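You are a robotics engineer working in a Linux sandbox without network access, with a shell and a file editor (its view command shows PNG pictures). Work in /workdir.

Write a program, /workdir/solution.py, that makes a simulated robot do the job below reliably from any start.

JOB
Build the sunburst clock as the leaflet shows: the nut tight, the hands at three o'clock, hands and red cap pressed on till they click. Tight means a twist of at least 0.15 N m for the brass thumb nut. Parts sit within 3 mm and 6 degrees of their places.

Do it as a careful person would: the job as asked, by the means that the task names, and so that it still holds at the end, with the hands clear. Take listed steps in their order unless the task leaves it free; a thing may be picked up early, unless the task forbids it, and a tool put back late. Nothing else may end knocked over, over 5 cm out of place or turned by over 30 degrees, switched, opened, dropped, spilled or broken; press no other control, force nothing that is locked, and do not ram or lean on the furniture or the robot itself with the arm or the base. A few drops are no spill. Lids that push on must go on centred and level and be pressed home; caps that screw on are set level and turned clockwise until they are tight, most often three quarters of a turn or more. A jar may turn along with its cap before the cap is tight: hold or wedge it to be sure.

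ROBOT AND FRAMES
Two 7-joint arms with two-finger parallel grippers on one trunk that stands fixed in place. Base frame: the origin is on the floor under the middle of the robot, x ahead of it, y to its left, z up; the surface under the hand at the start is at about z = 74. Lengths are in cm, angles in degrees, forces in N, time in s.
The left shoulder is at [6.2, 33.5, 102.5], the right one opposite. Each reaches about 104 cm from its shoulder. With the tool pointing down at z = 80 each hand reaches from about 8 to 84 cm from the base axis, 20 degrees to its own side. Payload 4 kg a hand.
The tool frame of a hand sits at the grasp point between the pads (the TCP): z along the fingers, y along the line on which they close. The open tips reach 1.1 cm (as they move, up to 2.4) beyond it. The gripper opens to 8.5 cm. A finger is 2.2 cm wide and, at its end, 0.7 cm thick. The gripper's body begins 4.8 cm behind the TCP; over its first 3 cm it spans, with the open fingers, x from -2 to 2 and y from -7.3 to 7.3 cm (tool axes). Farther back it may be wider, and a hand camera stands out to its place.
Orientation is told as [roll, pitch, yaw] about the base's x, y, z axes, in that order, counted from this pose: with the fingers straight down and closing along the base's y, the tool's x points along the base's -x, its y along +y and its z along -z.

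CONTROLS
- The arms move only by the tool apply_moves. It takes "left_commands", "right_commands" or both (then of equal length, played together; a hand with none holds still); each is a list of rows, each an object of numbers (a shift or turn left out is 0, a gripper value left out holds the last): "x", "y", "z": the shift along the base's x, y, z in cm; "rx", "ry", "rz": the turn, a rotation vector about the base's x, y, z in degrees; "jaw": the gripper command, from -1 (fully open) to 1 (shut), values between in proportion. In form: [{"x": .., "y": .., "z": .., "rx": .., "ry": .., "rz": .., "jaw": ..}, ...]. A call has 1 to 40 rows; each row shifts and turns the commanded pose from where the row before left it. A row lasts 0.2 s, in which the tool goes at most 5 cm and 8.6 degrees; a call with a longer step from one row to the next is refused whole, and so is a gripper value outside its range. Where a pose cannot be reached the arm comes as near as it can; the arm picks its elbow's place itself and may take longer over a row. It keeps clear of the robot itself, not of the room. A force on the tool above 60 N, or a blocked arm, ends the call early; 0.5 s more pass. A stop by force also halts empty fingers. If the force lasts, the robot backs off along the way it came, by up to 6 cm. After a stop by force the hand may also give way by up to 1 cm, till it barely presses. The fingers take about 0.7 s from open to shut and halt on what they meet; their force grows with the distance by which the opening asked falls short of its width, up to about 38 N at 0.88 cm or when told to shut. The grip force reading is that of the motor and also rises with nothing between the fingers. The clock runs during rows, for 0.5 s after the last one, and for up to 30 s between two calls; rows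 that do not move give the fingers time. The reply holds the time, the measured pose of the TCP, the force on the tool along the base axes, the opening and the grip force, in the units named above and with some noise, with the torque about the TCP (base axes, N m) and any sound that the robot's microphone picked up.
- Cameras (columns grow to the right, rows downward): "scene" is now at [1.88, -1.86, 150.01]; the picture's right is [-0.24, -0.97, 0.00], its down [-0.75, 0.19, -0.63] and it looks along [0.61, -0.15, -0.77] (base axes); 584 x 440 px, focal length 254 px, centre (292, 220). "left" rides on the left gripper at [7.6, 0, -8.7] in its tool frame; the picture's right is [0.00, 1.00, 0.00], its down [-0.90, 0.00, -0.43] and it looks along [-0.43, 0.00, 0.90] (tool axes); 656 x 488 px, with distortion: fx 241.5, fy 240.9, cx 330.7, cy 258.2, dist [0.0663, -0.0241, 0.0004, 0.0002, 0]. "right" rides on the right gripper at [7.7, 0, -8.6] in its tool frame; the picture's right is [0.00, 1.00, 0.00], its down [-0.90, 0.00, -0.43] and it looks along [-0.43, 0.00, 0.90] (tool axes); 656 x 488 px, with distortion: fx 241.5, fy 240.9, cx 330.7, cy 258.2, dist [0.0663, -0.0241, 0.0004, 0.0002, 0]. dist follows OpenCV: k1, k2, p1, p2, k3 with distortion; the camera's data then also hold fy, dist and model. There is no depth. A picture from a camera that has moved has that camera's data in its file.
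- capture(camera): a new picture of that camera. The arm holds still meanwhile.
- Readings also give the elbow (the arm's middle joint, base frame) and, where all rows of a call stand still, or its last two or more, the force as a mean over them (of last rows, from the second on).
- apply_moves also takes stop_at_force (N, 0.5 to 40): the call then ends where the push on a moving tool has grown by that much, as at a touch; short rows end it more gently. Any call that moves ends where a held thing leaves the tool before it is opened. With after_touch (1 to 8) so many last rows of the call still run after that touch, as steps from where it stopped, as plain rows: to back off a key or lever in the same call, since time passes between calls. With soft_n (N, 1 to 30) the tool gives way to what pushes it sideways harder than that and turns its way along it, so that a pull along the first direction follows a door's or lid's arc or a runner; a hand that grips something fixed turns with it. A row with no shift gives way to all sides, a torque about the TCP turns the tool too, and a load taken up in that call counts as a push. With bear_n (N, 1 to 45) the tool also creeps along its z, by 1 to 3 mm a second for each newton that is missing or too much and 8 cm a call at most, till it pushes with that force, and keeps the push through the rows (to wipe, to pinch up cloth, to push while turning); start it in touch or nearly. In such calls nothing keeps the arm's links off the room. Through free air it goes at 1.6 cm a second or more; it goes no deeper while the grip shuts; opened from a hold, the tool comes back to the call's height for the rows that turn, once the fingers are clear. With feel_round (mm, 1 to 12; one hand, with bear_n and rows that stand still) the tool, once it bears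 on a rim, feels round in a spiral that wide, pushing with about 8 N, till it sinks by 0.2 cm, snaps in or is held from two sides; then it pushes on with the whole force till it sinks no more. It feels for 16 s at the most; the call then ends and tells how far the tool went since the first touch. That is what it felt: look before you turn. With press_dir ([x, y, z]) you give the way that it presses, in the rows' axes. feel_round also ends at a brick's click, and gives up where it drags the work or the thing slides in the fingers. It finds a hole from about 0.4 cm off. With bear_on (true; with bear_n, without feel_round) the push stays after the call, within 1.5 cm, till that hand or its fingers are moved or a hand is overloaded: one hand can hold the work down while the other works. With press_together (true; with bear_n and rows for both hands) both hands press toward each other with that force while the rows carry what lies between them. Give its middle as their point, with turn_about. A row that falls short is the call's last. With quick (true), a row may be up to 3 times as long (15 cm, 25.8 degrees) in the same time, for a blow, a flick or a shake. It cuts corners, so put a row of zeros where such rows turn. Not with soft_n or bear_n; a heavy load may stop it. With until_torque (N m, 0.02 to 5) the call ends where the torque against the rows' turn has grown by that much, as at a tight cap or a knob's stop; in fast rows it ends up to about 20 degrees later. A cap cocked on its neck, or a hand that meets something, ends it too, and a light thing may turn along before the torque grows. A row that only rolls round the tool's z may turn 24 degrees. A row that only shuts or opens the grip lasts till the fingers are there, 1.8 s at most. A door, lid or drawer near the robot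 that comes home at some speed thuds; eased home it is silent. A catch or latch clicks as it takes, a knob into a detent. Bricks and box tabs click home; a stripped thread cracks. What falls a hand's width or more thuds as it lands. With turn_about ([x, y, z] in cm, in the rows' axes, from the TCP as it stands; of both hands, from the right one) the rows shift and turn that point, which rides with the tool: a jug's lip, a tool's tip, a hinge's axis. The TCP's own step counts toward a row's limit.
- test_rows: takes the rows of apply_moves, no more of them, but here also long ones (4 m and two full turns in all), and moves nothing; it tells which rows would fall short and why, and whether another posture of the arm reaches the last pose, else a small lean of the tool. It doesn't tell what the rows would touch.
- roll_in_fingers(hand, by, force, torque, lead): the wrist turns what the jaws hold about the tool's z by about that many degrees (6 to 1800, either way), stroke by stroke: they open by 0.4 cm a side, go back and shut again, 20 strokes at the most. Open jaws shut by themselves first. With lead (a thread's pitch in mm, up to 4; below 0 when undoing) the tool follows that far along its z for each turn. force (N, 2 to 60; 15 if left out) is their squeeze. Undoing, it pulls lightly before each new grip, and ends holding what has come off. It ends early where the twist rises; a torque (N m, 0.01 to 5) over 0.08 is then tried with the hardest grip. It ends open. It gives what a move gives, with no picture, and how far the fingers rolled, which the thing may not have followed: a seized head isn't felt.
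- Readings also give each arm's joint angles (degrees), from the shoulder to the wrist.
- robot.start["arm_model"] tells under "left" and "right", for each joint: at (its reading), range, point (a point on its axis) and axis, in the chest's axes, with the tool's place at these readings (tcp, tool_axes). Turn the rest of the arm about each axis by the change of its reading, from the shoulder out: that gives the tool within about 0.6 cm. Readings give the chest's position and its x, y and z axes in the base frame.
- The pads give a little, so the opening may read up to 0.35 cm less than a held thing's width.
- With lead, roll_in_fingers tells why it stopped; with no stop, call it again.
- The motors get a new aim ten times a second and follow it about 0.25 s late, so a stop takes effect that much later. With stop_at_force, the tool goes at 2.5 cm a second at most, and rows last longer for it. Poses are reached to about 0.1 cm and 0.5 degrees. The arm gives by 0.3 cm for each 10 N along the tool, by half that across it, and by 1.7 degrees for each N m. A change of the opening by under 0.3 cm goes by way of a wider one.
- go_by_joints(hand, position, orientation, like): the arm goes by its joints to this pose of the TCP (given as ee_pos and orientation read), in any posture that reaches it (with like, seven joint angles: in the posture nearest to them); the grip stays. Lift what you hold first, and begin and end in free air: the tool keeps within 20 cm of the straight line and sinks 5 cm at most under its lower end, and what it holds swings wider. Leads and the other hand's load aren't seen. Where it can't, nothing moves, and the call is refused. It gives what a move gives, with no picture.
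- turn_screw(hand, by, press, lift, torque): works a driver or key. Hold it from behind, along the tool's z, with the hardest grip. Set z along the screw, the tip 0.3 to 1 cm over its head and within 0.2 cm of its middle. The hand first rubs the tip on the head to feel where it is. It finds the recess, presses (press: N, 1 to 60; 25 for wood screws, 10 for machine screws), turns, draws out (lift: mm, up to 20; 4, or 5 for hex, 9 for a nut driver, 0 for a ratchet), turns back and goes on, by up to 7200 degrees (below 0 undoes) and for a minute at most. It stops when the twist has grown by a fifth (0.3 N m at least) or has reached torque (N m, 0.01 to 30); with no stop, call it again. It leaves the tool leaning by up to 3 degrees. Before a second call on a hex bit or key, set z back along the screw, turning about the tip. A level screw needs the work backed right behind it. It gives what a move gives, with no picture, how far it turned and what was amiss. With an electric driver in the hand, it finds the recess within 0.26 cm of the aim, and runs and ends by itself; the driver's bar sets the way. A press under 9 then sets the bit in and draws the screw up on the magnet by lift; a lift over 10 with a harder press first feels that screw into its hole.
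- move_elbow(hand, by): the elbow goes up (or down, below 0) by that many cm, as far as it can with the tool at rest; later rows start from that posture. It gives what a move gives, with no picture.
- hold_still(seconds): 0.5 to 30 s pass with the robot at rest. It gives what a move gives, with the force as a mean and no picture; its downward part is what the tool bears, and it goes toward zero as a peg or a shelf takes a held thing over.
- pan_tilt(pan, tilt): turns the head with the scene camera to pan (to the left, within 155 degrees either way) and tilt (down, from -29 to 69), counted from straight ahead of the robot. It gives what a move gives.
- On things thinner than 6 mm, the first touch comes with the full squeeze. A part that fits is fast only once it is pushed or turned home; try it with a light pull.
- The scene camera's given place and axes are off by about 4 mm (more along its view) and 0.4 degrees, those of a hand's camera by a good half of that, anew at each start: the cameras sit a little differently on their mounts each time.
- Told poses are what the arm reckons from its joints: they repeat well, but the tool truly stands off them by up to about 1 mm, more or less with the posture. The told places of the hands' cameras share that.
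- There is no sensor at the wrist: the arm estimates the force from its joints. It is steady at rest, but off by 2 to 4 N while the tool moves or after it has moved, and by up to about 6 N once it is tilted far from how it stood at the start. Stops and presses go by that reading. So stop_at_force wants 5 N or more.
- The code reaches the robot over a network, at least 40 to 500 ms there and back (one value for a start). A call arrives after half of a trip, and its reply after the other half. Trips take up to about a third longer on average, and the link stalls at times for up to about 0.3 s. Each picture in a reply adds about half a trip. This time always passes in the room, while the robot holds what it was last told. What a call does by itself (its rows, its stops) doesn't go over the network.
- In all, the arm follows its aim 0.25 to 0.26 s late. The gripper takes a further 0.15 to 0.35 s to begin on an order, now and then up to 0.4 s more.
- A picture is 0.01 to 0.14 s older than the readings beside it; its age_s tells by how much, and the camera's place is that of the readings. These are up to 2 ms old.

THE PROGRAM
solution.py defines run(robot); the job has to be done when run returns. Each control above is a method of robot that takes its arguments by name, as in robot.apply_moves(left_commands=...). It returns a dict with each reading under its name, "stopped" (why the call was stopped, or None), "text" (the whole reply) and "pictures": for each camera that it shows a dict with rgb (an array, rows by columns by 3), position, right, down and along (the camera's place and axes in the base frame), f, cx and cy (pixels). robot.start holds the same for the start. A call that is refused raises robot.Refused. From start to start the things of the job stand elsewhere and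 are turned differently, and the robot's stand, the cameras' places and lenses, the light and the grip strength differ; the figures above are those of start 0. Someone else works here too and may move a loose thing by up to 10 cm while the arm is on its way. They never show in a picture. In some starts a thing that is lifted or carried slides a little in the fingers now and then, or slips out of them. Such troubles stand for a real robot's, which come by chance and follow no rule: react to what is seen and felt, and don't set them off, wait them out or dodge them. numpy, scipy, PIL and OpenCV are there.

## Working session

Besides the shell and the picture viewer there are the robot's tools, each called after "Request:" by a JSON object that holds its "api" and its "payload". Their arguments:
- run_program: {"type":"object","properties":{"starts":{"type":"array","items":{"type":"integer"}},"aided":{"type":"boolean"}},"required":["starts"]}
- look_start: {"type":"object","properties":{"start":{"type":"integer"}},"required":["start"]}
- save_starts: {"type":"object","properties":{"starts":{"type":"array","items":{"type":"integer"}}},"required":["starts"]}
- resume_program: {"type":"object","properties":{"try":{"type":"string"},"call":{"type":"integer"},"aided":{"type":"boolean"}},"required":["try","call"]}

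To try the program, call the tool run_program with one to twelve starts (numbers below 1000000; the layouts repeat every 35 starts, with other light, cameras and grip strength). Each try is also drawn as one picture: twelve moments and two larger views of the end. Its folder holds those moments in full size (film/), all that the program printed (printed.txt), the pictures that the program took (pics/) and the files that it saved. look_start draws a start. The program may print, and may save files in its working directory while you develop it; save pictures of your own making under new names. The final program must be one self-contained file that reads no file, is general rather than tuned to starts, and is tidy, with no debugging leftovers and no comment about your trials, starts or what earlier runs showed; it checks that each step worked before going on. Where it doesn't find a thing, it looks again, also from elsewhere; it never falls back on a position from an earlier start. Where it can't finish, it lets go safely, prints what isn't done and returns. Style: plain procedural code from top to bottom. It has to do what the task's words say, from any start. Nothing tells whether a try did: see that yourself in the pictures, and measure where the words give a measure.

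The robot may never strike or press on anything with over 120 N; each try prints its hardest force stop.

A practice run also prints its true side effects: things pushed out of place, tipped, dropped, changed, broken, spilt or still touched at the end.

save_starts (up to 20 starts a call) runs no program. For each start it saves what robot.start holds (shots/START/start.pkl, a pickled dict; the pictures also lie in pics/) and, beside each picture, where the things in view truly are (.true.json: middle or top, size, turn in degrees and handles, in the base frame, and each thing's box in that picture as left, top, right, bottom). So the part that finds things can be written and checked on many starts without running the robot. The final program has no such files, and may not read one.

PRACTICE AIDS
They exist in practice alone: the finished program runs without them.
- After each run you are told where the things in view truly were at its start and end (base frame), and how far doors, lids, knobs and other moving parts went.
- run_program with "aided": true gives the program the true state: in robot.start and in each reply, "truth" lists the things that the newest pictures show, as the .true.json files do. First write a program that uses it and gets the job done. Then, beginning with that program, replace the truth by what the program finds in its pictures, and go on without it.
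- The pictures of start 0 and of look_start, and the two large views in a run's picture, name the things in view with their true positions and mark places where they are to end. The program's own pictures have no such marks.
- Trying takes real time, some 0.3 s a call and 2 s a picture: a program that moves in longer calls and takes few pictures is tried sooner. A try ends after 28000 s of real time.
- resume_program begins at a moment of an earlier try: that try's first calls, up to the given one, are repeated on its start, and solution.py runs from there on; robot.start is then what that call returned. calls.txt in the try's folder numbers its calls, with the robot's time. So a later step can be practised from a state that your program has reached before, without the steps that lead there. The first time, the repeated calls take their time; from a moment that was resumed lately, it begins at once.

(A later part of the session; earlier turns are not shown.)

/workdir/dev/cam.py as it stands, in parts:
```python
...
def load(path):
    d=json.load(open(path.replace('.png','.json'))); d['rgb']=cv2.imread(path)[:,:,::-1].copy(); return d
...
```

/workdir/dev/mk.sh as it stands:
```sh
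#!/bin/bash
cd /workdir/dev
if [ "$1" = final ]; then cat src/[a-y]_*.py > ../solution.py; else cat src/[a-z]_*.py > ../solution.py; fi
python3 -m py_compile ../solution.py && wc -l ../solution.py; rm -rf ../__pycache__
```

```bash
cd /workdir && ls -d runs/039* runs/04[0-4]* && cat dev/t40.py; echo ------; cat dev/t41.py; echo -----; cat dev/mkresume.sh; for d in runs/039* runs/04[0-4]*; do echo "== $d"; cut -c1-200 $d/printed.txt | head -40; done
```

```text
runs/039_start5007
runs/040_start5007
runs/041_start5007
runs/042_start5007
runs/043_start5007
runs/044_start3
from lib import *
run='038_start5007'
calls=[l.split() for l in open(f'/workdir/runs/{run}/calls.txt')]; caps=[int(c[0]) for c in calls if c[3]=='capture']
files=sorted([f[:-5] for f in glob.glob(f'/workdir/runs/{run}/pics/*.json') if not f.endswith('.true.json') and '/000_' not in f],key=lambda f:int(f.split('/')[-1].split('_')[0])); m=dict(zip(caps,files))
S.board=level_pose(71.086,-14.486,74.8,-135); S.where={'movement':level_pose(72.5,-15.9,74.8,-135)}; S.done=['sunburst','face','ring']
def get(c):
    d=json.load(open(m[c]+'.json')); d['rgb']=cv2.imread(m[c]+'.png')[:,:,::-1]; w=make_view(d); sort_colours(w); locate_camera(w,0.4); locate_camera(w,0.12); return w
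ims=[]; PARTS['nut'].shapes=PARTS['nut'].shapes[:1]
for cs in ((207,210),(238,241)):
    ws=[get(c) for c in cs]; seat=seat_of('nut'); T,q=refine('nut',ws,seat,SLIDING)
    print(cs,(T-seat)[:3,3].round(2),q,[round(match('nut',[w],T),2) for w in ws]); ims+=[label(crop(w,'nut',T,200),'%d'%c) for w,c in zip(ws,cs)]
for run in ('037_start1010','037_start1016'):
    V=load_run(run); L=open(f'/workdir/runs/{run}/log.txt').read().split('\n'); c=[int(l.split()[0]) for l in L if l.strip().endswith('tighten')][-1]
    ws=[view_of(run,v) for v in [v for v in V if v['call']>c][:2]]; T,q=refine('nut',ws,seat_of('nut'),SLIDING); ims+=[label(crop(w,'nut',T,200),'%s %.2f'%(run[-4:],match('nut',[w],T))) for w in ws]
sheet(ims,4)
------
from lib import *
from multiprocessing import Pool
def one(d):
    run=d.split('/')[-1]; V=load_run(run); L=open(d+'/log.txt').read().split('\n'); out=[]; n=None; seen=set()
    for l in L:
        if ' bring ' in l: n=l.split()[-2]
        if 'is_seated -> True' in l and n not in seen:
            seen.add(n); c=int(l.split()[0]); ws=[view_of(run,v) for v in [v for v in V if v['call']<=c][-2:]]
            if PARTS[n].plate: continue
            seat=seat_of(n); row=[n]; keep=PARTS[n].shapes
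            for shapes in (keep,[s for s in keep if s[0]!='hole']):
                PARTS[n].shapes=shapes; T,q=refine_turned(n,ws,seat,seat[:3,3],SLIDING); row+=[T[2,3]-seat[2,3],q,apart(T,seat)]
            PARTS[n].shapes=keep; out.append(row)
    return out
with Pool(2) as p: R=sum(p.map(one,sorted(glob.glob('/workdir/runs/026_*')+glob.glob('/workdir/runs/03[679]_*'))),[])
for n in ORDER[2:]:
    A=np.array([r[1:] for r in R if r[0]==n]); print(n,len(A),'| with hole z',np.percentile(A[:,0],[0,50,100]).round(2),'q min %.2f xy max %.2f'%(A[:,1].min(),A[:,2].max()),'| without',np.percentile(A[:,3],[0,50,100]).round(2),'q min %.2f xy max %.2f'%(A[:,4].min(),A[:,5].max()))
-----
#!/bin/bash
# mkresume.sh RUN CALL 'python body' : logger build whose run() restores the state kept in RUN and runs the body
cd /workdir/dev; ./mk.sh >/dev/null
python3 - "$1" "$2" "$3" <<'P'
import sys,pickle,re,textwrap,numpy as np
run,call,body=sys.argv[1],int(sys.argv[2]),sys.argv[3]
V=pickle.load(open(f'/workdir/runs/{run}/views.pkl','rb')); v=[v for v in V if v['call']<=call][-1]
import json
lens={}
st=dict(board=v['board'].tolist(),where={k:T.tolist() for k,T in v['where'].items()},done=v['done'],hand=v['hand'])
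L=open(f'/workdir/runs/{run}/log.txt').read()
cal={}
for m in re.finditer(r'calibrate -> (\w+) bias (\[.*?\]) (\S+) mount (\[.*?\]) (\[.*?\])',L):
    f=lambda s:[float(x) for x in s.strip('[]').split()]
    cal[m[1]]=(f(m[2]),float(m[3]),f(m[4]),f(m[5]))
open('/workdir/solution.py','a').write(f'''
def _run(robot):
    st={st!r}; cal={cal!r}
    vars(S).update(robot=robot, reply=robot.start, where={{k:np.array(T) for k,T in st['where'].items()}}, done=st['done'], failed=[], troubles=0, load=None, heard="", aim={{}}, lens={{}}, mount={{}}, bias={{}}, drift={{}},board=np.array(st['board']),upturned=set())
    for S.hand in SIDE:
        pic=robot.capture(camera=S.hand)["pictures"][S.hand]
        S.lens[S.hand] = inverse(told_tool()) @ make_view(pic).camera
        S.bias[S.hand] = S.drift[S.hand] = np.eye(4); S.aim[S.hand] = told_tool()
        if S.hand in cal:
            b,y,mp,mr=cal[S.hand]; S.bias[S.hand]=S.drift[S.hand]=nudged(np.eye(4),np.r_[b,0,0,y],S.board[:3,3]); S.mount[S.hand]=pose(turn(mr),mp)
    S.main=min(SIDE, key=lambda hand: np.linalg.norm(S.board[:3, 3] - SHOULDER[hand])); S.hand=st['hand']
'''+textwrap.indent(body,'    ')+'\n')
P
python3 -m py_compile ../solution.py; rm -rf ../__pycache__
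== runs/039_start5007
done ['sunburst', 'face', 'ring', 'nut', 'hour', 'minute', 'cap'] t 904 cpu 44 calls 303

== runs/040_start5007
{'t': 661.5, 'stopped': 'the twist at the wrist rose to the torque asked for', 'heard': None, 'fingers rolled': 2.0, 'right_ee_pos': [72.48, -15.91, 80.98], 'right_orientation': [-0.2, 0.0, -158.5], '
[('marble clock', [72.5, -15.9, 77.8], -137.0, 0), ('purple space', [72.5, -15.9, 77.8], 117.0, 0), ('brass thumb ', [72.5, -15.9, 78.7], 101.0, 0), ('long minute ', [44.7, -19.4, 75.2], -26.0, 0)]
== runs/041_start5007
{'t': 668.7, 'stopped': 'stopped in row 9 (right hand): the torque grew by the amount asked; the commanded pose is now the measured one', 'heard': None, 'fingers rolled': None, 'right_ee_pos': [72.51,
[('marble clock', [72.5, -15.9, 77.8], -139.0, 0), ('purple space', [72.5, -15.9, 77.8], 116.0, 0), ('brass thumb ', [72.5, -15.9, 78.7], 100.0, 0), ('long minute ', [44.7, -19.4, 75.2], -26.0, 0)]
== runs/042_start5007
{'t': 757.3, 'stopped': 'the twist at the wrist rose to the torque asked for', 'heard': None, 'fingers rolled': 192.0, 'right_ee_pos': [72.49, -15.96, 80.66], 'right_orientation': [-0.2, -0.2, -165.7]
[('marble clock', [72.5, -16.0, 77.8], -138.0, 0), ('purple space', [72.5, -16.0, 77.8], 116.0, 0), ('brass thumb ', [72.5, -16.0, 78.7], 63.0, 0), ('long minute ', [44.7, -19.4, 75.2], -26.0, 0)]
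== runs/043_start5007
open yaw -137.5 Mz 0.11 0.11 g 0.2 [-139.0, 100.0, -26.0, -135.0]  
open yaw -141.1 Mz 0.1 0.08 g 0.1 [-139.0, 100.0, -26.0, -135.0]  
shut yaw -141.1 Mz 0.11 0.11 g 23.1 [-139.0, 100.0, -26.0, -135.0]  
0 yaw -145.0 Mz 0.13 0.12 g 22.6 [-139.0, 99.0, -26.0, -136.0]  
1 yaw -149.1 Mz 0.1 0.12 g 23.0 [-139.0, 99.0, -26.0, -136.0]  
2 yaw -153.3 Mz 0.08 0.07 g 22.7 [-139.0, 99.0, -26.0, -136.0]  
3 yaw -157.2 Mz 0.25 0.19 g 22.5 [-139.0, 99.0, -26.0, -136.0]  
4 yaw -161.0 Mz 0.23 0.14 g 22.8 [-139.0, 98.0, -26.0, -136.0]  
5 yaw -165.2 Mz 0.22 0.18 g 23.1 [-139.0, 98.0, -26.0, -136.0]  
6 yaw -169.0 Mz 0.21 0.12 g 23.2 [-139.0, 98.0, -26.0, -136.0]  
7 yaw -173.0 Mz 0.06 0.04 g 22.6 [-139.0, 97.0, -26.0, -136.0]  
8 yaw -177.1 Mz 0.14 0.13 g 22.8 [-139.0, 97.0, -26.0, -136.0]  
9 yaw 178.9 Mz 0.03 0.05 g 22.6 [-139.0, 97.0, -26.0, -136.0]  
10 yaw 174.9 Mz 0.06 0.05 g 22.5 [-139.0, 97.0, -26.0, -136.0]  
11 yaw 170.9 Mz 0.21 0.16 g 23.0 [-139.0, 97.0, -26.0, -136.0]  
12 yaw 167.0 Mz 0.19 0.12 g 23.0 [-139.0, 96.0, -26.0, -136.0]  
13 yaw 163.1 Mz 0.26 0.2 g 23.0 [-139.0, 96.0, -26.0, -136.0]  
14 yaw 158.9 Mz 0.18 0.14 g 22.6 [-139.0, 96.0, -26.0, -136.0]  
15 yaw 154.9 Mz 0.17 0.13 g 22.6 [-139.0, 95.0, -26.0, -136.0]  
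== runs/044_start3
[153, -91]
0.03 grip 43.7 turned 4 stop [149, -90] 
0.05 grip 44.3 turned 1 stop [149, -90] 
0.08 grip 43.8 turned 6 stop [143, -91] 
0.1 grip 44.3 turned 2 stop [141, -91] 
0.15 grip 43.9 turned 1 stop [140, -91] 
0.15 grip 43.3 turned 1 stop [139, -91] 
0.2 grip 43.9 turned 8 stop [135, -91] 
0.2 grip 43.3 turned 1 stop [135, -91] 
0.25 grip 43.9 turned 3 stop [134, -91] 
0.25 grip 44.3 turned 18 stop [131, -91] 
0.3 grip 43.7 turned 19 stop [129, -91] 
0.35 grip 43.9 turned 20 stop [127, -91] 
0.4 grip 43.5 turned 19 stop [124, -91] 
0.5 grip 43.8 turned 21 - [121, -91] 
0.6 grip 43.9 turned 21 - [118, -91] 
roll the twist at the wrist rose to the torque asked for 2.0 None [120, -89]
roll the grip shut on nothing 1.0 None [119, -90]
roll None 200.0 None [119, -91]
undo 0.1 turned 1 stop [120, -90] 
undo 0.2 turned 18 - [120, -89] 
undo 0.3 turned 18 - [120, -89] 
undo 0.4 turned 18 - [120, -89] 
```

```bash
cd /workdir && cat dev/src/c_arm.py && sed -n 1,110p dev/src/a_head.py
```

```text
# ---------------------------------------------------------------- moving the arm in use

SHOULDER = {"left": np.array([6.2, 33.5, 102.5]), "right": np.array([6.2, -33.5, 102.5])}
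SIDE = {"left": -1, "right": 1}
UPPER_ARM, FOREARM, WRIST_TO_TOOL = 42.1, 31.4, 30.95
WRIST_DISCS = np.array([(-4, 0, -8, 6), (-5, 0, -14, 6), (-6, 0, -22, 7)])  # under a strongly leaning hand
OPEN = 8.5
OUT_OF_REACH = "the arm does not get there"


def reading(name):
    return np.array(S.reply[f"{S.hand}_{name}"])


def told_tool():
    axes = Rotation.from_euler("xyz", reading("orientation"), degrees=True).as_matrix()
    return pose(axes @ DOWN, reading("ee_pos"))


def tool():
    return S.drift[S.hand] @ told_tool()


def load_pose():
    return tool() @ S.hold


def posture(hand, T):
    """For tool poses T: the wrist's distance and bearing from the shoulder, its roll and its bend."""
    wrist = T[..., :3, 3] - WRIST_TO_TOOL * T[..., :3, 2] - SHOULDER[hand]
    reach, bearing = np.linalg.norm(wrist, axis=-1), np.arctan2(wrist[..., 1], wrist[..., 0])
    cosine = (reach ** 2 + FOREARM ** 2 - UPPER_ARM ** 2) / (2 * reach * FOREARM)
    slope = np.arcsin(wrist[..., 2] / reach) - np.arccos(np.clip(cosine, -1, 1))
    forearm = np.stack([np.cos(slope) * np.cos(bearing), np.cos(slope) * np.sin(bearing), np.sin(slope)], -1)
    roll = wrap(SIDE[hand] * (yaw_of(T[..., :3, :3] @ DOWN) - np.degrees(bearing)), 180)
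    return reach, np.degrees(bearing), roll, np.degrees(np.arccos((forearm * T[..., :3, 2]).sum(-1)))


def strain(hand, T):
    """How near the tool poses are to the arm's limits; infinite beyond them."""
    reach, _, roll, bend = posture(hand, T)
    nearness = ramp(reach, 69, 71.5) + 2 * ramp(np.abs(roll - 180), 115, 155) + ramp(bend, 100, 108)
    return np.where((reach > 30) & (reach < 71.5) & (np.abs(roll - 180) < 155) & (bend < 108), nearness, np.inf)


def gripper_discs(width):
    """Level discs (x, y, z and radius in the tool's frame) that cover the gripper from below."""
    half, tip = width / 2, tip_length(width)
    finger = np.array([(x, half + 0.4, tip, 0.55) for x in (-1.1, 0, 1.1)]
                      + [(0, half + 1, tip - 1.5, 1.3), (0, half + 2.5, tip - 3.2, 1.7), (0, 5.5, -4, 2.3)])
    return np.r_[finger, finger * [1, -1, 1, 1], [(0, 0, -4.6, 2.5), (4, 0, -5.8, 3), (7.6, 0, -6.5, 3.5)]]


def part_discs(name, T):
    """The same for a part at the pose T."""
    bumps = np.array(PARTS[name].bumps)
    return np.c_[apply(T, bumps[:, :3] * [1, 1, 0]), bumps[:, 2]]


def carried(T, discs):
    return np.einsum("...ij,kj->...ki", T[..., :3, :3], discs[:, :3]) + T[..., None, :3, 3]


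def clearance(T, discs, margin=0.0, skip=None):
    """The least height of the discs over what stands under them, for poses T."""
    points = carried(T, discs)
    return (points[..., 2] - height_at(points, discs[:, 3] + margin, skip)).min(-1)


def poses_between(start, goal, step, swing):
    """Tool poses in steps of at most step cm and swing degrees; the wrist rolls the way it can."""
    (_, bearing, roll, _), (_, goal_bearing, goal_roll, _) = posture(S.hand, start), posture(S.hand, goal)
    yaws = np.array([bearing + SIDE[S.hand] * wrap(roll, reading("joint angles")[6] + 180),
                     goal_bearing + SIDE[S.hand] * goal_roll])
    leans = [turn_of(T[:3, :3] @ DOWN @ turn(-yaw * UP)) for T, yaw in zip((start, goal), yaws)]
    angle = abs(yaws[1] - yaws[0]) + np.linalg.norm(leans[1] - leans[0])
    count = int(max(np.linalg.norm((goal - start)[:3, 3]) / step, angle / swing)) + 2
    axes = turn(np.linspace(*leans, count)) @ turn(np.linspace(*yaws, count)[:, None] * UP) @ DOWN
    return pose(axes, np.linspace(start[:3, 3], goal[:3, 3], count))


def aimed():
    return S.drift[S.hand] @ S.aim[S.hand]


def note(reply, anew=False):
    """Keep a reply and the pose that the arm is holding to. Tells what ended the call early."""
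    S.reply, S.heard = reply, S.heard + str(reply.get("heard") or "")
    told = told_tool()
    step = np.r_[(told - S.aim[S.hand])[:3, 3], turn_of(told[:3, :3] @ S.aim[S.hand][:3, :3].T)]
    short = not anew and (np.linalg.norm(step[:3]) > 0.5 or np.linalg.norm(step[3:]) > 2)
    stopped = reply["stopped"] or (OUT_OF_REACH if short else None)
    S.aim[S.hand] = told if anew or stopped else nudged(S.aim[S.hand], 0.25 * step, told[:3, 3])
    return stopped


def send(rows, **options):
    stopped = note(S.robot.apply_moves(**{f"{S.hand}_commands": rows}, **options))
    if S.load and reading("grip_width") < 0.3:
        name, S.where[S.load], S.load = S.load, load_pose(), None
        raise Trouble(f"the {PARTS[name].title} slipped out of the fingers")
    return stopped


def follow(way, width=None, **limits):
    """Move the tool through these poses. Tells why it stopped early, if it did."""
    way = list(inverse(S.drift[S.hand]) @ np.array(way))
    while way:
        rows, aim = [], S.aim[S.hand]
        for T in way[:38]:
            shift, spin = np.round([(T - aim)[:3, 3], turn_of(T[:3, :3] @ aim[:3, :3].T)], 2)
            aim = pose(turn(spin) @ aim[:3, :3], aim[:3, 3] + shift)
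            rows.append(dict(zip(("x", "y", "z", "rx", "ry", "rz"), np.r_[shift, spin].tolist())))
        if width is not None:
            rows[0]["jaw"] = 1 - 2 * width / OPEN
        S.aim[S.hand], way = aim, way[38:]
        stopped = send(rows + [{}, {}], **limits)
        if stopped:
            return stopped


def move(goal, step=1.0, swing=4.0, **limits):
    return follow(poses_between(aimed(), goal, step, swing)[1:], **limits)


def set_fingers(width):
    send([{"jaw": 1 - 2 * width / OPEN}])


def travel(goal, width=None):
    """Go to the goal over whatever stands in the way; a load is carried slowly and low."""
    step, swing, height = (1.5, 5, 1.2) if S.load else (3.3, 8, 3)
    discs = np.r_[gripper_discs(reading("grip_width")), gripper_discs(width or reading("grip_width"))]
    if S.load:
        discs = np.r_[discs, part_discs(S.load, S.hold)]
        height += PARTS[S.load].radius * np.linalg.norm(load_pose()[2, :2])
    for _ in range(2):
        way = poses_between(aimed(), goal, step, swing)
        lifts = np.maximum(height - clearance(way, discs, 2.0, S.load), BOARD_TOP + 2.4 + height - way[:, 2, 3])
        lifts = ndimage.maximum_filter1d(np.maximum(lifts, 0), 3)
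        index = np.arange(len(way))
        lifts = (lifts - 0.9 * step * np.abs(index[:, None] - index)).max(1)
        rise = [raised(way[0], z) for z in np.linspace(0, lifts[0], int(lifts[0] / step) + 2)[1:]]
        sink = [raised(goal, z) for z in np.linspace(lifts[-1], 0, int(lifts[-1] / step) + 2)]
        across = [raised(T, z) for T, z in zip(way, lifts)]
        stopped = follow(rise + across + sink) if width is None else follow(rise) or follow(across + sink, width)
        if stopped != OUT_OF_REACH:
            break
    if stopped:
        raise Trouble(stopped)


def rest_pose(hand):
    return pose(turn(SIDE[hand] * 90 * UP) @ DOWN, SHOULDER[hand] + [38, -12 * SIDE[hand], -4])


def unfold():
    """Bring the arm to its rest pose with the elbow up, however it stood."""
    rest = rest_pose(S.hand)
    _, bearing, roll, _ = posture(S.hand, rest)
    joints = [float(SIDE[S.hand] * bearing), 16, 0, 100, 0, 64, float(roll - 180)]
    try:
        note(S.robot.go_by_joints(hand=S.hand, position=rest[:3, 3].tolist(), like=joints,
                                  orientation=[0, 0, float(yaw_of(rest[:3, :3] @ DOWN))]), True)
    except S.robot.Refused:
        move(rest, 4, 8)
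"""Build the sunburst clock in the leaflet's order.

Lengths are in cm, angles in degrees. A pose is a 4x4 matrix in the robot's base frame.
The frame of a part sits under its hole, with z up and y towards twelve o'clock.
The grid printed on the project board serves to locate the hand cameras exactly.
"""
from contextlib import suppress
from itertools import product
from types import SimpleNamespace

import cv2
import numpy as np
from scipy import ndimage
from scipy.optimize import least_squares
from scipy.spatial.transform import Rotation

# What is known of the robot and the table:
#   hand, main: the arm in use and the one that does most of the work; reply, heard: its readings and sounds
#   aim: the pose each arm holds to; lens, mount: its camera as told and that camera's correction
#   bias, drift: how far its readings are off in all, and as last seen
#   board, where: poses of the board and the parts; done: the parts mounted so far
#   load, hold: the part in the fingers and its pose in the tool's frame
#   failed: grasps that did not work; troubles: mishaps in the present step
S = SimpleNamespace()


class Trouble(Exception):
    """A step did not work out."""


# ---------------------------------------------------------------- poses

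UP = np.array([0.0, 0.0, 1.0])
DOWN = np.diag([-1.0, 1.0, -1.0])  # the tool's axes with the fingers straight down


def wrap(angle, middle=0.0):
    return (angle - middle + 180) % 360 - 180 + middle


def unit(v):
    return v / np.maximum(np.linalg.norm(v, axis=-1, keepdims=True), 1e-9)


def ramp(value, low, high):
    return np.clip((value - low) / (high - low), 0, 1)


def turn(vector):
    return Rotation.from_rotvec(vector, degrees=True).as_matrix()


def turn_of(axes):
    return Rotation.from_matrix(axes).as_rotvec(degrees=True)


def pose(axes, place):
    T = np.zeros(np.shape(axes)[:-2] + (4, 4))
    T[..., :3, :3], T[..., :3, 3], T[..., 3, 3] = axes, place, 1
    return T


def level_pose(x, y, z, yaw=0.0):
    return pose(turn([0, 0, yaw]), [x, y, z])


def raised(T, height):
    return level_pose(0, 0, height) @ T


def nudged(T, step, pivot):
    """T turned by step[3:] about the pivot, then shifted by step[:3]."""
    R = turn(step[3:])
    return pose(R, pivot - R @ pivot + step[:3]) @ T


def inverse(T):
    return np.linalg.inv(T)


def apply(T, points):
    return np.asarray(points, float) @ T[:3, :3].T + T[:3, 3]


def yaw_of(T):
    return np.degrees(np.arctan2(T[..., 1, 0] - T[..., 0, 1], T[..., 0, 0] + T[..., 1, 1]))


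def tilt_of(T):
    return np.degrees(np.arccos(np.clip(T[2, 2], -1, 1)))


def apart(A, B):
    """Level distance between two poses."""
    return np.linalg.norm(A[:2, 3] - B[:2, 3])


# ---------------------------------------------------------------- the kit

TABLE_TOP = 74.0
BOARD_TOP = 74.8
BOARD_HALF = np.array([42.0, 16.5])
BOARD_HUE = np.array([0.73, 1.0, 1.21])  # red, green and blue of the board in white light
GRID = np.array([0.9973, 0.9945])  # the lines lie two such units apart
CRADLE = level_pose(0, 2, 0)  # in the frame of the board, whose y points to the leaflet
SPINDLE = 6.95  # height of the shaft's tip over the board
PIN = 2.1  # the locating pin stands this far from the shaft, towards twelve
PITCH = 0.125  # of the thread
THREAD = 0.75  # the nut meets the thread this far above its seat
TIGHT = 0.15  # N m
```

```bash
cd /workdir && ls runs/044_start3 && tail -75 runs/044_start3/calls.txt | cut -c1-170; cat runs/044_start3/log.txt | sed -E 's/ +/ /g' | cut -c1-200 | tail -30; sed -n 110,200p dev/src/a_head.py
```

```text
calls.txt
film
film.png
pics
printed.txt
solution.py
182 559.8 s capture
183 561.6 s apply_moves
184 563.8 s apply_moves
185 565.6 s apply_moves
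186 570.8 s apply_moves
187 571.2 s capture
188 573.1 s apply_moves
189 575.3 s apply_moves
190 577.0 s apply_moves
191 578.6 s apply_moves
192 579.0 s capture
193 580.8 s apply_moves
194 583.0 s apply_moves
195 584.5 s apply_moves
196 587.4 s apply_moves
197 587.9 s capture
198 589.6 s apply_moves
199 591.7 s apply_moves
200 593.3 s apply_moves
201 603.3 s apply_moves
202 603.8 s capture
203 605.6 s apply_moves
204 607.7 s apply_moves
205 609.5 s apply_moves
206 619.8 s apply_moves
207 620.2 s capture
208 622.0 s apply_moves
209 624.0 s apply_moves
210 625.8 s apply_moves
211 635.8 s apply_moves
212 636.3 s capture
213 638.2 s apply_moves
214 640.4 s apply_moves
215 642.0 s apply_moves
216 652.7 s apply_moves
217 653.3 s capture
218 655.0 s apply_moves
219 657.3 s apply_moves
220 659.0 s apply_moves
221 670.4 s apply_moves
222 670.9 s capture
223 672.9 s apply_moves
224 675.1 s apply_moves
225 676.6 s apply_moves
226 686.8 s apply_moves
227 687.2 s capture
228 689.0 s apply_moves
229 701.1 s roll_in_fingers
230 701.6 s capture
231 703.5 s apply_moves
232 718.9 s roll_in_fingers
233 719.4 s capture
234 721.2 s apply_moves
235 740.9 s roll_in_fingers
236 741.3 s capture
237 743.0 s apply_moves
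238 745.2 s apply_moves
239 747.0 s apply_moves
240 748.6 s apply_moves
241 749.0 s capture
242 751.0 s apply_moves
243 753.1 s apply_moves
244 755.0 s apply_moves
245 764.7 s apply_moves
246 765.1 s capture
247 767.3 s apply_moves
248 769.5 s apply_moves
249 771.2 s apply_moves
250 778.2 s apply_moves
251 778.6 s capture
252 780.6 s apply_moves
253 782.8 s apply_moves
254 784.5 s apply_moves
255 791.9 s apply_moves
256 792.3 s capture
TIGHT = 0.15  # N m
QUARTERS = np.array([[0, 1], [1, 0], [0, -1], [-1, 0]])


def circle(radius, z, x=0.0, y=0.0):
    a = np.radians(np.arange(0, 360, 10))
    return np.c_[x + radius * np.cos(a), y + radius * np.sin(a), np.full(len(a), z)]


def drum(radius, bottom, top, x=0.0, y=0.0):
    return np.r_[circle(radius, bottom, x, y), circle(radius, top, x, y)]


def rays():
    """The sunburst's outline, and bumps that cover its twelve rays."""
    t = np.linspace(0, 1, 7)
    rim, bumps = [], []
    for i in range(12):
        R = turn([0, 0, 30 * i])
        along, half = 6.24 + t * (3.54 if i % 3 else 4.93), 1.44 * (1 - t ** 2.2)
        rim.append(np.c_[np.r_[along, along[-2:0:-1]], np.r_[-half, half[-2:0:-1]], np.full(12, 0.5)] @ R.T)
        bumps += [(*along[k] * R[:2, 0], max(half[k], 0.1), 0.5) for k in (3, 5, 6)]
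    return np.vstack(rim), bumps


def kit_part(title, colour, radius, height, seat, hole, **more):
    """A round part; the other parts add to this.

    shapes: (kind, colour, points) that outline it; marks: (colour, weight, points) that tell
    how it is turned; bumps: (x, y, radius, top) of what stands in the fingers' way;
    handles: where the fingers take it, and width: how wide it is there.
    """
    part = SimpleNamespace(title=title, colour=colour, radius=radius, height=height, seat=seat,
                           shapes=[("solid", colour, drum(radius, 0, height)),
                                   ("flat", colour, circle(radius, height))], marks=[],
                           bumps=[(0, 0, radius, height)], handles=[(0, 0, 0)], width=2 * radius,
                           span=radius, plate=False, pointer=None, clicks=False)
    vars(part).update(more)
    if hole:
        part.shapes.append(("hole", colour, circle(hole, height)))
    return part


def kit_plate(title, colour, radius, seat, rim, bumps, stud_ring, stud_radius, stud_colours):
    """A disc that goes over the shaft and the pin; the fingers take it by one of its four studs."""
    studs = stud_ring * QUARTERS
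    span = np.linalg.norm(rim[:, :2], axis=1).max()
    shapes = [("flat", colour, rim), ("hole", colour, circle(0.27, 0.5, 0, PIN))]
    shapes += [("solid", c, drum(0.945 * stud_radius, 0.5, 1.38, *s)) for c, s in zip(stud_colours, studs)]
    marks = [(c, 0.25, circle(0.3, 1.2, *s)[::9]) for c, s in zip(stud_colours, studs)]
    return kit_part(title, colour, radius, 0.5, seat, 0.44, shapes=shapes, marks=marks, span=span,
                    bumps=bumps + [(0, 0, radius, 0.5)] + [(*s, stud_radius, 1.7) for s in studs],
                    handles=[(*s, 0.5) for s in studs], width=2 * stud_radius, plate=True)


def kit_hand(title, seat, hole, pointer, blade):
    """blade: pairs of distance from the hole and half width."""
    R = turn([0, 0, pointer])
    along, half = np.array(blade).T
    rim = np.c_[np.r_[along, along[::-1]], np.r_[-half, half[::-1]], np.full(2 * len(along), 0.12)]
    spine = np.c_[np.linspace(1.3, along[-1] - 0.7, 8), np.zeros(8), np.full(8, 0.12)]
    around = np.r_[spine + [0, 1.1, 0], spine - [0, 1.1, 0]]
    return kit_part(title, "dark", 0.8, 0.8, seat, hole, span=along[-1], pointer=pointer, clicks=True,
                    shapes=[("solid", "dark", drum(0.8, 0, 0.8)), ("open", "dark", rim @ R.T)],
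                    marks=[("black", 1, spine @ R.T), ("black", -1, around @ R.T)],
                    bumps=[(0, 0, 0.8, 0.8)] + [(*p[:2], 0.7, 0.15) for p in spine[1::2] @ R.T])


def kit_movement():
    """The movement's case with the shaft and the pin that stand on it."""
    corners = 2.8 * np.array([[1, 1], [-1, 1], [-1, -1], [1, -1]])
    case = np.r_[np.c_[corners, np.full(4, 1.2)], np.c_[corners, np.full(4, 1.6)]]
    shapes = [("solid", "dark", case), ("solid", "brass", drum(0.385, 1.7, 4.5)),
              ("solid", "brass", drum(0.17, 5.5, 6.7))]
    return kit_part("movement", "dark", 2.8, 1.6, 0, 0, shapes=shapes, span=5.5, marks=[("dark", 1, 0.85 * case)],
                    bumps=[(0, 0, 5.3, 1.6), (0, PIN, 0.25, 3.0), (0, 0, 0.4, SPINDLE)])


PARTS = {
    "movement": kit_movement(),
    "sunburst": kit_plate("gold sunburst", "brass", 7.5, 1.6, *rays(), 7.95, 0.8, ["purple"] * 4),
    "face": kit_plate("clock face", "white", 6.4, 2.1, circle(6.4, 0.5), [], 5.4, 0.64,
                      ["red", "gold", "gold", "gold"]),
    "ring": kit_part("purple ring", "purple", 1.6, 0.8, 2.6, 0.44),
    "nut": kit_part("thumb nut", "brass", 1.19, 0.9, 3.4, 0.4,
                    shapes=[("solid", "brass", np.r_[drum(1.19, 0.15, 0.75), drum(1.04, 0, 0.9)])]),
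    "hour": kit_hand("hour hand", 4.55, 0.3, 0, [(0.9, 0.26), (1.65, 0.26), (2.27, 0.66), (3.62, 0.03)]),
    "minute": kit_hand("minute hand", 5.45, 0.2, 90, [(0.9, 0.23), (2.4, 0.23), (3.3, 0.43), (5.27, 0.03)]),
    "cap": kit_part("red cap", "red", 0.75, 1.2, 6.33, 0, clicks=True,
                    shapes=[("solid", "red", np.r_[drum(0.75, 0.1, 0.97), circle(0.44, 1.2)])]),
}cat: runs/044_start3/log.txt: No such file or directory
```

```bash
cd /workdir && awk '/^def _run\(robot\)/,0' runs/044_start3/solution.py | cut -c1-260 | tail -32; echo; awk '/^def _run\(robot\)/,0' runs/043_start5007/solution.py | cut -c1-260 | tail -16; head -3 runs/044_start3/calls.txt; sed -n 150,182p runs/044_start3/calls.txt | tr '\n' ';'
```

```text
1 5.0 s go_by_joints
2 9.6 s go_by_joints
3 11.1 s pan_tilt
150 448.9 s apply_moves;151 508.6 s roll_in_fingers;152 509.1 s capture;153 511.0 s apply_moves;154 513.2 s apply_moves;155 514.9 s apply_moves;156 517.5 s apply_moves;157 517.9 s capture;158 519.7 s apply_moves;159 521.9 s apply_moves;160 523.7 s apply_moves;161 525.3 s apply_moves;162 525.7 s capture;163 527.9 s apply_moves;164 530.0 s apply_moves;165 531.6 s apply_moves;166 535.2 s apply_moves;167 535.7 s capture;168 537.4 s apply_moves;169 539.6 s apply_moves;170 541.2 s apply_moves;171 543.3 s apply_moves;172 543.7 s capture;173 545.6 s apply_moves;174 547.7 s apply_moves;175 549.6 s apply_moves;176 551.2 s apply_moves;177 551.6 s capture;178 553.4 s apply_moves;179 555.5 s apply_moves;180 557.2 s apply_moves;181 559.3 s apply_moves;182 559.8 s capture;
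```

```bash
cd /workdir && tail -32 runs/044_start3/solution.py | cut -c1-260; echo ......; tail -16 runs/043_start5007/solution.py | cut -c1-260
```

```text
def run(robot):
    h='left'
    def mv(rows,**k): return robot.apply_moves(**{h+'_commands':rows},**k)
    def yaws():
        t={x['name']:x for x in robot.capture(camera=h)['truth']}
        return [int(t[n]['yaw']) for n in ('brass thumb nut','clock movement')]
    print(yaws())
    for tq in (0.03,0.05,0.08,0.1,0.15,0.15,0.2,0.2,0.25,0.25,0.3,0.35,0.4,0.5,0.6):
        mv([{'jaw':0.1}]); r=mv([{'rz':4}]*4+[{},{}]); r=mv([{'jaw':1}]); y=r[h+'_orientation'][2]; g=r[h+'_gripper_force']
        r=mv([{'rz':-0.6}]*36,until_torque=tq); t=round((y-r[h+'_orientation'][2])%360)
        print(tq,'grip',g,'turned',t,'stop' if r['stopped'] else '-',yaws(),r.get('heard') or '')
    for k in range(3):
        mv([{'jaw':0.1}])
        r=robot.roll_in_fingers(hand=h,by=200,force=15,torque=0.2,lead=1.25)
        print('roll',r['stopped'],r.get('fingers rolled'),r.get('heard'),yaws())
    for tq in (0.1,0.2,0.3,0.4):
        mv([{'jaw':0.1}]); r=mv([{'rz':-4}]*4+[{},{}]); r=mv([{'jaw':1}]); y=r[h+'_orientation'][2]
        r=mv([{'rz':0.6}]*30,until_torque=tq); t=round((r[h+'_orientation'][2]-y)%360)
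        print('undo',tq,'turned',t,'stop' if r['stopped'] else '-',yaws(),r.get('heard') or '')
......
def run(robot):
    def nut():
        p=robot.capture(camera='right')
        return [(t['yaw']) for t in p.get('truth') or [] if 'nut' in t['name'] or 'face' in t['name'] or 'movement' in t['name']]
    def show(tag,r):
        h=robot.hold_still(seconds=0.6)
        print(tag,'yaw',r['right_orientation'][2],'Mz',r['right_moment'][2],h['right_moment'][2],'g',r['right_gripper_force'],nut(),r.get('heard') or '',r['stopped'] or '')
    robot.apply_moves(right_commands=[{'jaw':0.15}])
    show('open',robot.apply_moves(right_commands=[{'rz':5}]*4+[{}]*2))
    show('open',robot.apply_moves(right_commands=[{'rz':-1}]*4+[{}]*2))
    show('shut',robot.apply_moves(right_commands=[{'jaw':1}]))
    for i in range(16):
        show(i,robot.apply_moves(right_commands=[{'rz':-1}]*4+[{}]*2))
```

```bash
cd /workdir && grep -h -A1 'take_hold' runs/045_start6007/log.txt | head -3 | cut -c1-150; sed -n 186,196p runs/045_start6007/calls.txt; cat > solution.py <<'P'
def run(robot):
    h='left'
    def mv(rows,**k): return robot.apply_moves(**{h+'_commands':rows},**k)
    def yaws():
        t={x['name']:x for x in robot.capture(camera=h)['truth']}
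        return [int(t[n]['yaw']) for n in ('brass thumb nut','clock movement')]
    print(yaws(), robot.start[h+'_gripper_force'], robot.start[h+'_ee_pos'], robot.start[h+'_orientation'])
    for mode in ('open','open','shut','open','shut'):
        mv([{'jaw':0.15}]); mv([{'rz':4}]*(1 if mode=='x' else 6)+[{},{}]); r=mv([{'rz':-1}]*4+[{},{}])
        if mode=='shut': r=mv([{'jaw':1}])
        out=[r[h+'_moment'][2]]
        for i in range(10):
            r=mv([{'rz':-1}]*2); out.append(r[h+'_moment'][2])
        print(mode,' '.join('%5.2f'%x for x in out),'g',r[h+'_gripper_force'],r[h+'_orientation'][2],yaws(),r.get('heard') or '')
    for mode,jaw in (('open',0.15),('shut',1)):
        for sign in (-1,1):
            out=[]
            for tq in (0.1,0.15,0.2,0.25,0.3,0.35,0.45,0.6):
                mv([{'jaw':0.15}]); mv([{'rz':-4*sign}]*3+[{},{}]); mv([{'rz':sign}]*2+[{},{}]); r=mv([{'jaw':jaw},{}]); y=r[h+'_orientation'][2]
                r=mv([{'rz':sign*1.0}]*10,until_torque=tq); t=(sign*(r[h+'_orientation'][2]-y)+180)%360-180
                out.append('%.2f:%s%.0f'%(tq,'S' if r['stopped'] else '-',t)+('/%d'%yaws()[0] if mode=='shut' else '')+str(r.get('heard') or ''))
                if t<9: mv([{'jaw':0.15}]); mv([{'rz':sign*(10-t)/2}]*2+[{},{}])
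            print(mode,sign,' '.join(out))
P
```

```text
 42    95     take_hold -> w 1.27 q 0.80 drift [ 0.04  0.02 -0.04]
 43    95     check_load -> [69.1  23.67 75.7 ] yaw 0.5 tilt 0.1 | true [69.2, 23.6, 75.7] 0.0 0 err [-0.1   0.07 -0.  ] q 0.76 h [-0.04  0.03  2.59] 
--
186 538.0 s roll_in_fingers
187 543.7 s apply_moves
188 557.1 s roll_in_fingers
189 559.0 s apply_moves
190 560.4 s apply_moves
191 561.7 s apply_moves
192 563.0 s apply_moves
193 564.9 s apply_moves
194 566.2 s apply_moves
195 570.2 s apply_moves
196 570.4 s capture
```

Request:
{"api": "resume_program", "payload": {"try": "045_start6007", "call": 191, "aided": true}}

```text
start 6007: the program ran to its end; ended at 927 s after 255 calls; force stops 0; side effects: clock nut is still touched; picture: runs/046_start6007/film.png
truly, at the start (base frame, cm): gold sunburst middle [62.3, 60.1, 75.7], turned -36.0 degrees; marble clock face middle [69.2, 23.6, 75.7], turned 0.0 degrees; purple spacer ring middle [73.5, -4.6, 74.4], turned 161.0 degrees; brass thumb nut middle [67.2, 7.2, 75.2], turned -156.0 degrees; short hour hand middle [47.8, 28.9, 75.2], turned -179.0 degrees; long minute hand middle [49.5, 7.9, 75.2], turned 127.0 degrees; red shaft cap middle [57.0, 3.4, 75.4], turned -122.0 degrees; clock movement middle [62.5, 40.0, 78.3], turned -90.0 degrees; blue project board middle [60.5, 40.0, 75.0], turned -90.0 degrees
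truly, at the end (base frame, cm): gold sunburst middle [62.5, 40.0, 77.3], turned -92.0 degrees; marble clock face middle [62.5, 40.0, 77.8], turned -91.0 degrees; purple spacer ring middle [62.5, 40.0, 77.8], turned 159.0 degrees; brass thumb nut middle [62.5, 40.0, 78.7], turned -167.0 degrees; short hour hand middle [47.8, 28.9, 75.2], turned -179.0 degrees; long minute hand middle [49.5, 7.9, 75.2], turned 127.0 degrees; red shaft cap middle [57.0, 3.4, 75.4], turned -122.0 degrees; clock movement middle [62.5, 40.0, 78.3], turned -89.0 degrees; blue project board middle [60.5, 40.0, 75.0], turned -90.0 degrees; clock leaflet middle [90.1, 35.8, 87.3], turned -91.0 degrees
[-167, -90] 26.9 [62.63, 40.06, 80.98] [0.0, -0.3, -154.8]
open  0.09 -0.02  0.00 -0.15 -0.06 -0.05 -0.16 -0.12 -0.11 -0.04  0.04 g 0.1 -154.9 [-167, -90] 
open -0.01  0.01  0.12  0.23  0.01 -0.01  0.01  0.12  0.24  0.25  0.14 g 0.0 -154.9 [-167, -90] 
shut  0.19  0.36  0.31  0.29  0.20  0.17  0.10  0.12  0.18  0.16  0.14 g 26.8 -154.6 [-169, -91] 
open  0.04  0.15  0.12  0.03 -0.05 -0.09  0.00  0.05  0.00 -0.03  0.01 g 0.0 -154.6 [-169, -91] 
shut -0.05  0.06  0.07  0.13  0.11  0.09 -0.10  0.07 -0.01  0.10  0.26 g 26.8 -154.7 [-170, -91] 
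open -1 0.10:S6 0.15:S3 0.20:-10 0.25:-10 0.30:-10 0.35:-10 0.45:-10 0.60:-10
open 1 0.10:-10 0.15:-10 0.20:-10 0.25:-10 0.30:-10 0.35:-10 0.45:-10 0.60:-10
shut -1 0.10:S8/-170 0.15:-10/-170 0.20:-10/-171 0.25:-10/-171 0.30:-10/-171 0.35:-10/-171 0.45:-10/-171 0.60:-10/-171
shut 1 0.10:-10/-169 0.15:-10/-169 0.20:-9/-168 0.25:-10/-168 0.30:-10/-168 0.35:-10/-167 0.45:-10/-167 0.60:-10/-167
```

```bash
cd /workdir && cat > solution.py <<'P'
def run(robot):
    h='left'
    def mv(rows,**k): return robot.apply_moves(**{h+'_commands':rows},**k)
    def yaws():
        t={x['name']:x for x in robot.capture(camera=h)['truth']}
        return [int(t[n]['yaw']) for n in ('brass thumb nut','clock movement')]
    def trial(step,n,tag=''):
        back=step*n
        k=int(abs(back)//8)+1
        mv([{'rz':back/k}]*k+[{},{}])
        a=mv([{},{}])[h+'_moment'][2]
        r0=mv([{'jaw':1}]); r=mv([{'rz':-step}]*n); r2=mv([{}]); r3=mv([{'jaw':0.15}]); r4=mv([{},{}])
        z=r4[h+'_moment'][2]
        print(tag,'step',step,'n',n,'| shut %.2f'%(r0[h+'_moment'][2]-a),'| twist %.2f later %.2f opened %.2f'%(r[h+'_moment'][2]-z,r2[h+'_moment'][2]-z,r3[h+'_moment'][2]-z),'w',r0[h+'_grip_width'],r[h+'_grip_width'],'g',r[h+'_gripper_force'],'F',r[h+'_force'],yaws(),r.get('heard') or '')
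    mv([{'jaw':0.15}])
    for step,n in ((1,3),(1,10),(1,20),(4,2),(4,5),(8,2),(8,5),(20,2),(-4,3),(4,3)): trial(step,n)
    for dz in (-0.25,0.5):
        mv([{'z':dz},{},{}])
        for step,n in ((1,10),(4,5),(20,2)): trial(step,n,'dz%+.2f'%dz)
P
```

```text
(no output)
```

Request:
{"api": "resume_program", "payload": {"try": "045_start6007", "call": 191, "aided": true}}

```text
start 6007: the program ran to its end; ended at 720 s after 131 calls; force stops 0; side effects: none; picture: runs/047_start6007/film.png
truly, at the start (base frame, cm): gold sunburst middle [62.3, 60.1, 75.7], turned -36.0 degrees; marble clock face middle [69.2, 23.6, 75.7], turned 0.0 degrees; purple spacer ring middle [73.5, -4.6, 74.4], turned 161.0 degrees; brass thumb nut middle [67.2, 7.2, 75.2], turned -156.0 degrees; short hour hand middle [47.8, 28.9, 75.2], turned -179.0 degrees; long minute hand middle [49.5, 7.9, 75.2], turned 127.0 degrees; red shaft cap middle [57.0, 3.4, 75.4], turned -122.0 degrees; clock movement middle [62.5, 40.0, 78.3], turned -90.0 degrees; blue project board middle [60.5, 40.0, 75.0], turned -90.0 degrees
truly, at the end (base frame, cm): gold sunburst middle [62.5, 40.0, 77.3], turned -93.0 degrees; marble clock face middle [62.5, 40.0, 77.8], turned -93.0 degrees; purple spacer ring middle [62.5, 40.0, 77.8], turned 157.0 degrees; brass thumb nut middle [62.5, 40.0, 78.7], turned -173.0 degrees; short hour hand middle [47.8, 28.9, 75.2], turned -179.0 degrees; long minute hand middle [49.5, 7.9, 75.2], turned 127.0 degrees; red shaft cap middle [57.0, 3.4, 75.4], turned -122.0 degrees; clock movement middle [62.5, 40.0, 78.3], turned -90.0 degrees; blue project board middle [60.5, 40.0, 75.0], turned -90.0 degrees; clock leaflet middle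 [90.1, 35.8, 87.3], turned -91.0 degrees
 step 1 n 3 | shut 0.03 | twist 0.19 later 0.12 opened 0.00 w 2.31 2.31 g 27.2 F [-0.7, -0.7, -0.5] [-169, -91] 
 step 1 n 10 | shut 0.05 | twist 0.16 later 0.11 opened 0.01 w 2.37 2.31 g 27.4 F [-1.6, -1.1, -0.1] [-169, -91] 
 step 1 n 20 | shut 0.05 | twist 0.08 later 0.08 opened -0.02 w 2.39 2.31 g 27.0 F [-1.2, -0.6, 0.3] [-170, -91] 
 step 4 n 2 | shut -0.03 | twist 0.21 later 0.21 opened 0.00 w 2.37 2.31 g 27.2 F [-0.8, -1.8, 0.4] [-170, -91] 
 step 4 n 5 | shut -0.02 | twist 0.02 later 0.01 opened -0.02 w 2.39 2.31 g 27.0 F [0.4, -1.0, -0.5] [-170, -91] 
 step 8 n 2 | shut 0.04 | twist 0.09 later 0.07 opened -0.01 w 2.39 2.31 g 26.8 F [-0.3, -0.1, 0.6] [-170, -91] 
 step 8 n 5 | shut -0.01 | twist 0.03 later -0.01 opened -0.02 w 2.39 2.31 g 26.5 F [-1.0, -0.2, 0.3] [-172, -91] 
 step 20 n 2 | shut -0.05 | twist -0.03 later -0.03 opened 0.02 w 2.39 2.37 g 26.9 F [0.1, -1.8, -0.1] [-173, -91] 
 step -4 n 3 | shut 0.02 | twist -0.22 later -0.13 opened -0.03 w 2.37 2.31 g 26.7 F [-0.2, -0.4, -1.0] [-171, -89] 
 step 4 n 3 | shut 0.01 | twist 0.13 later 0.10 opened 0.02 w 2.39 2.31 g 26.7 F [0.2, 0.3, -1.2] [-173, -91] 
dz-0.25 step 1 n 10 | shut 0.01 | twist 0.07 later 0.08 opened 0.05 w 2.39 2.37 g 27.0 F [-0.7, -0.1, -0.5] [-173, -91] 
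dz-0.25 step 4 n 5 | shut -0.01 | twist -0.01 later -0.05 opened 0.00 w 2.37 2.37 g 26.8 F [-0.7, -1.0, -0.3] [-173, -91] 
dz-0.25 step 20 n 2 | shut 0.06 | twist 0.02 later 0.02 opened -0.01 w 2.39 2.37 g 26.9 F [-1.5, -0.2, -0.3] [-173, -90] 
dz+0.50 step 1 n 10 | shut 0.05 | twist -0.01 later -0.03 opened -0.01 w 0.57 0.57 g 25.8 F [-1.0, 0.5, 5.0] [-173, -90] 
dz+0.50 step 4 n 5 | shut -0.02 | twist -0.02 later -0.03 opened 0.01 w 0.57 0.57 g 25.3 F [-0.7, -0.9, 4.7] [-172, -90] 
dz+0.50 step 20 n 2 | shut 0.21 | twist -0.09 later -0.07 opened -0.04 w 0.57 0.57 g 25.0 F [-1.3, -1.4, 5.9] [-173, -90]
```

```bash
cd /workdir && cat > solution.py <<'P'
def run(robot):
    h='left'
    def mv(rows,**k): return robot.apply_moves(**{h+'_commands':rows},**k)
    def yaws():
        t={x['name']:x for x in robot.capture(camera=h)['truth']}
        return [int(t[n]['yaw']) for n in ('brass thumb nut','clock movement')]
    print(yaws(),robot.start[h+'_ee_pos'],robot.start[h+'_orientation'])
    mv([{'jaw':0.25}]); mv([{'z':-0.2},{},{}])
    for i in range(30):
        r0=mv([{'jaw':1}]); r=mv([{'rz':-1.5}]*2); r2=mv([{}]); r3=mv([{'jaw':0.25}])
        z=r3[h+'_moment'][2]
        print(i,'yaw',r[h+'_orientation'][2],'twist %.2f later %.2f'%(r[h+'_moment'][2]-z,r2[h+'_moment'][2]-z),'w',r0[h+'_grip_width'],r[h+'_grip_width'],'g',r[h+'_gripper_force'],'dFz %.1f'%(r[h+'_force'][2]-r3[h+'_force'][2]),yaws(),r.get('heard') or '')
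P
grep -n "def tip_length" -A4 dev/src/*.py; python3 - <<'P'
import pickle,glob
for d in sorted(glob.glob('/workdir/runs/045_*')):
    V=pickle.load(open(d+'/views.pkl','rb')); L=open(d+'/log.txt').read().split('\n'); c=[int(l.split()[0]) for l in L if l.strip().endswith('tighten')][-1]
    print(d[-4:],c,[v for v in V if v['call']<c and v['load']=='nut'][-1]['truth']['nut']['yaw'],end='; ')
P
```

```text
dev/src/b_see.py:29:def tip_length(width):
dev/src/b_see.py-30-    """How far the finger tips reach beyond the grasp point."""
dev/src/b_see.py-31-    return np.interp(width, [2.1, 2.9, 4.25, 6.4, 8.5], [2.4, 2.34, 2.2, 1.77, 1.08])
dev/src/b_see.py-32-
dev/src/b_see.py-33-
6001 167 -171.0; 6002 142 -58.0; 6003 168 0.0; 6004 140 -65.0; 6005 139 106.0; 6006 197 -23.0; 6007 179 -156.0; 6008 208 -69.0; 6009 156 -161.0; 6010 157 164.0; 6011 182 -56.0; 6012 129 12.0; 
```

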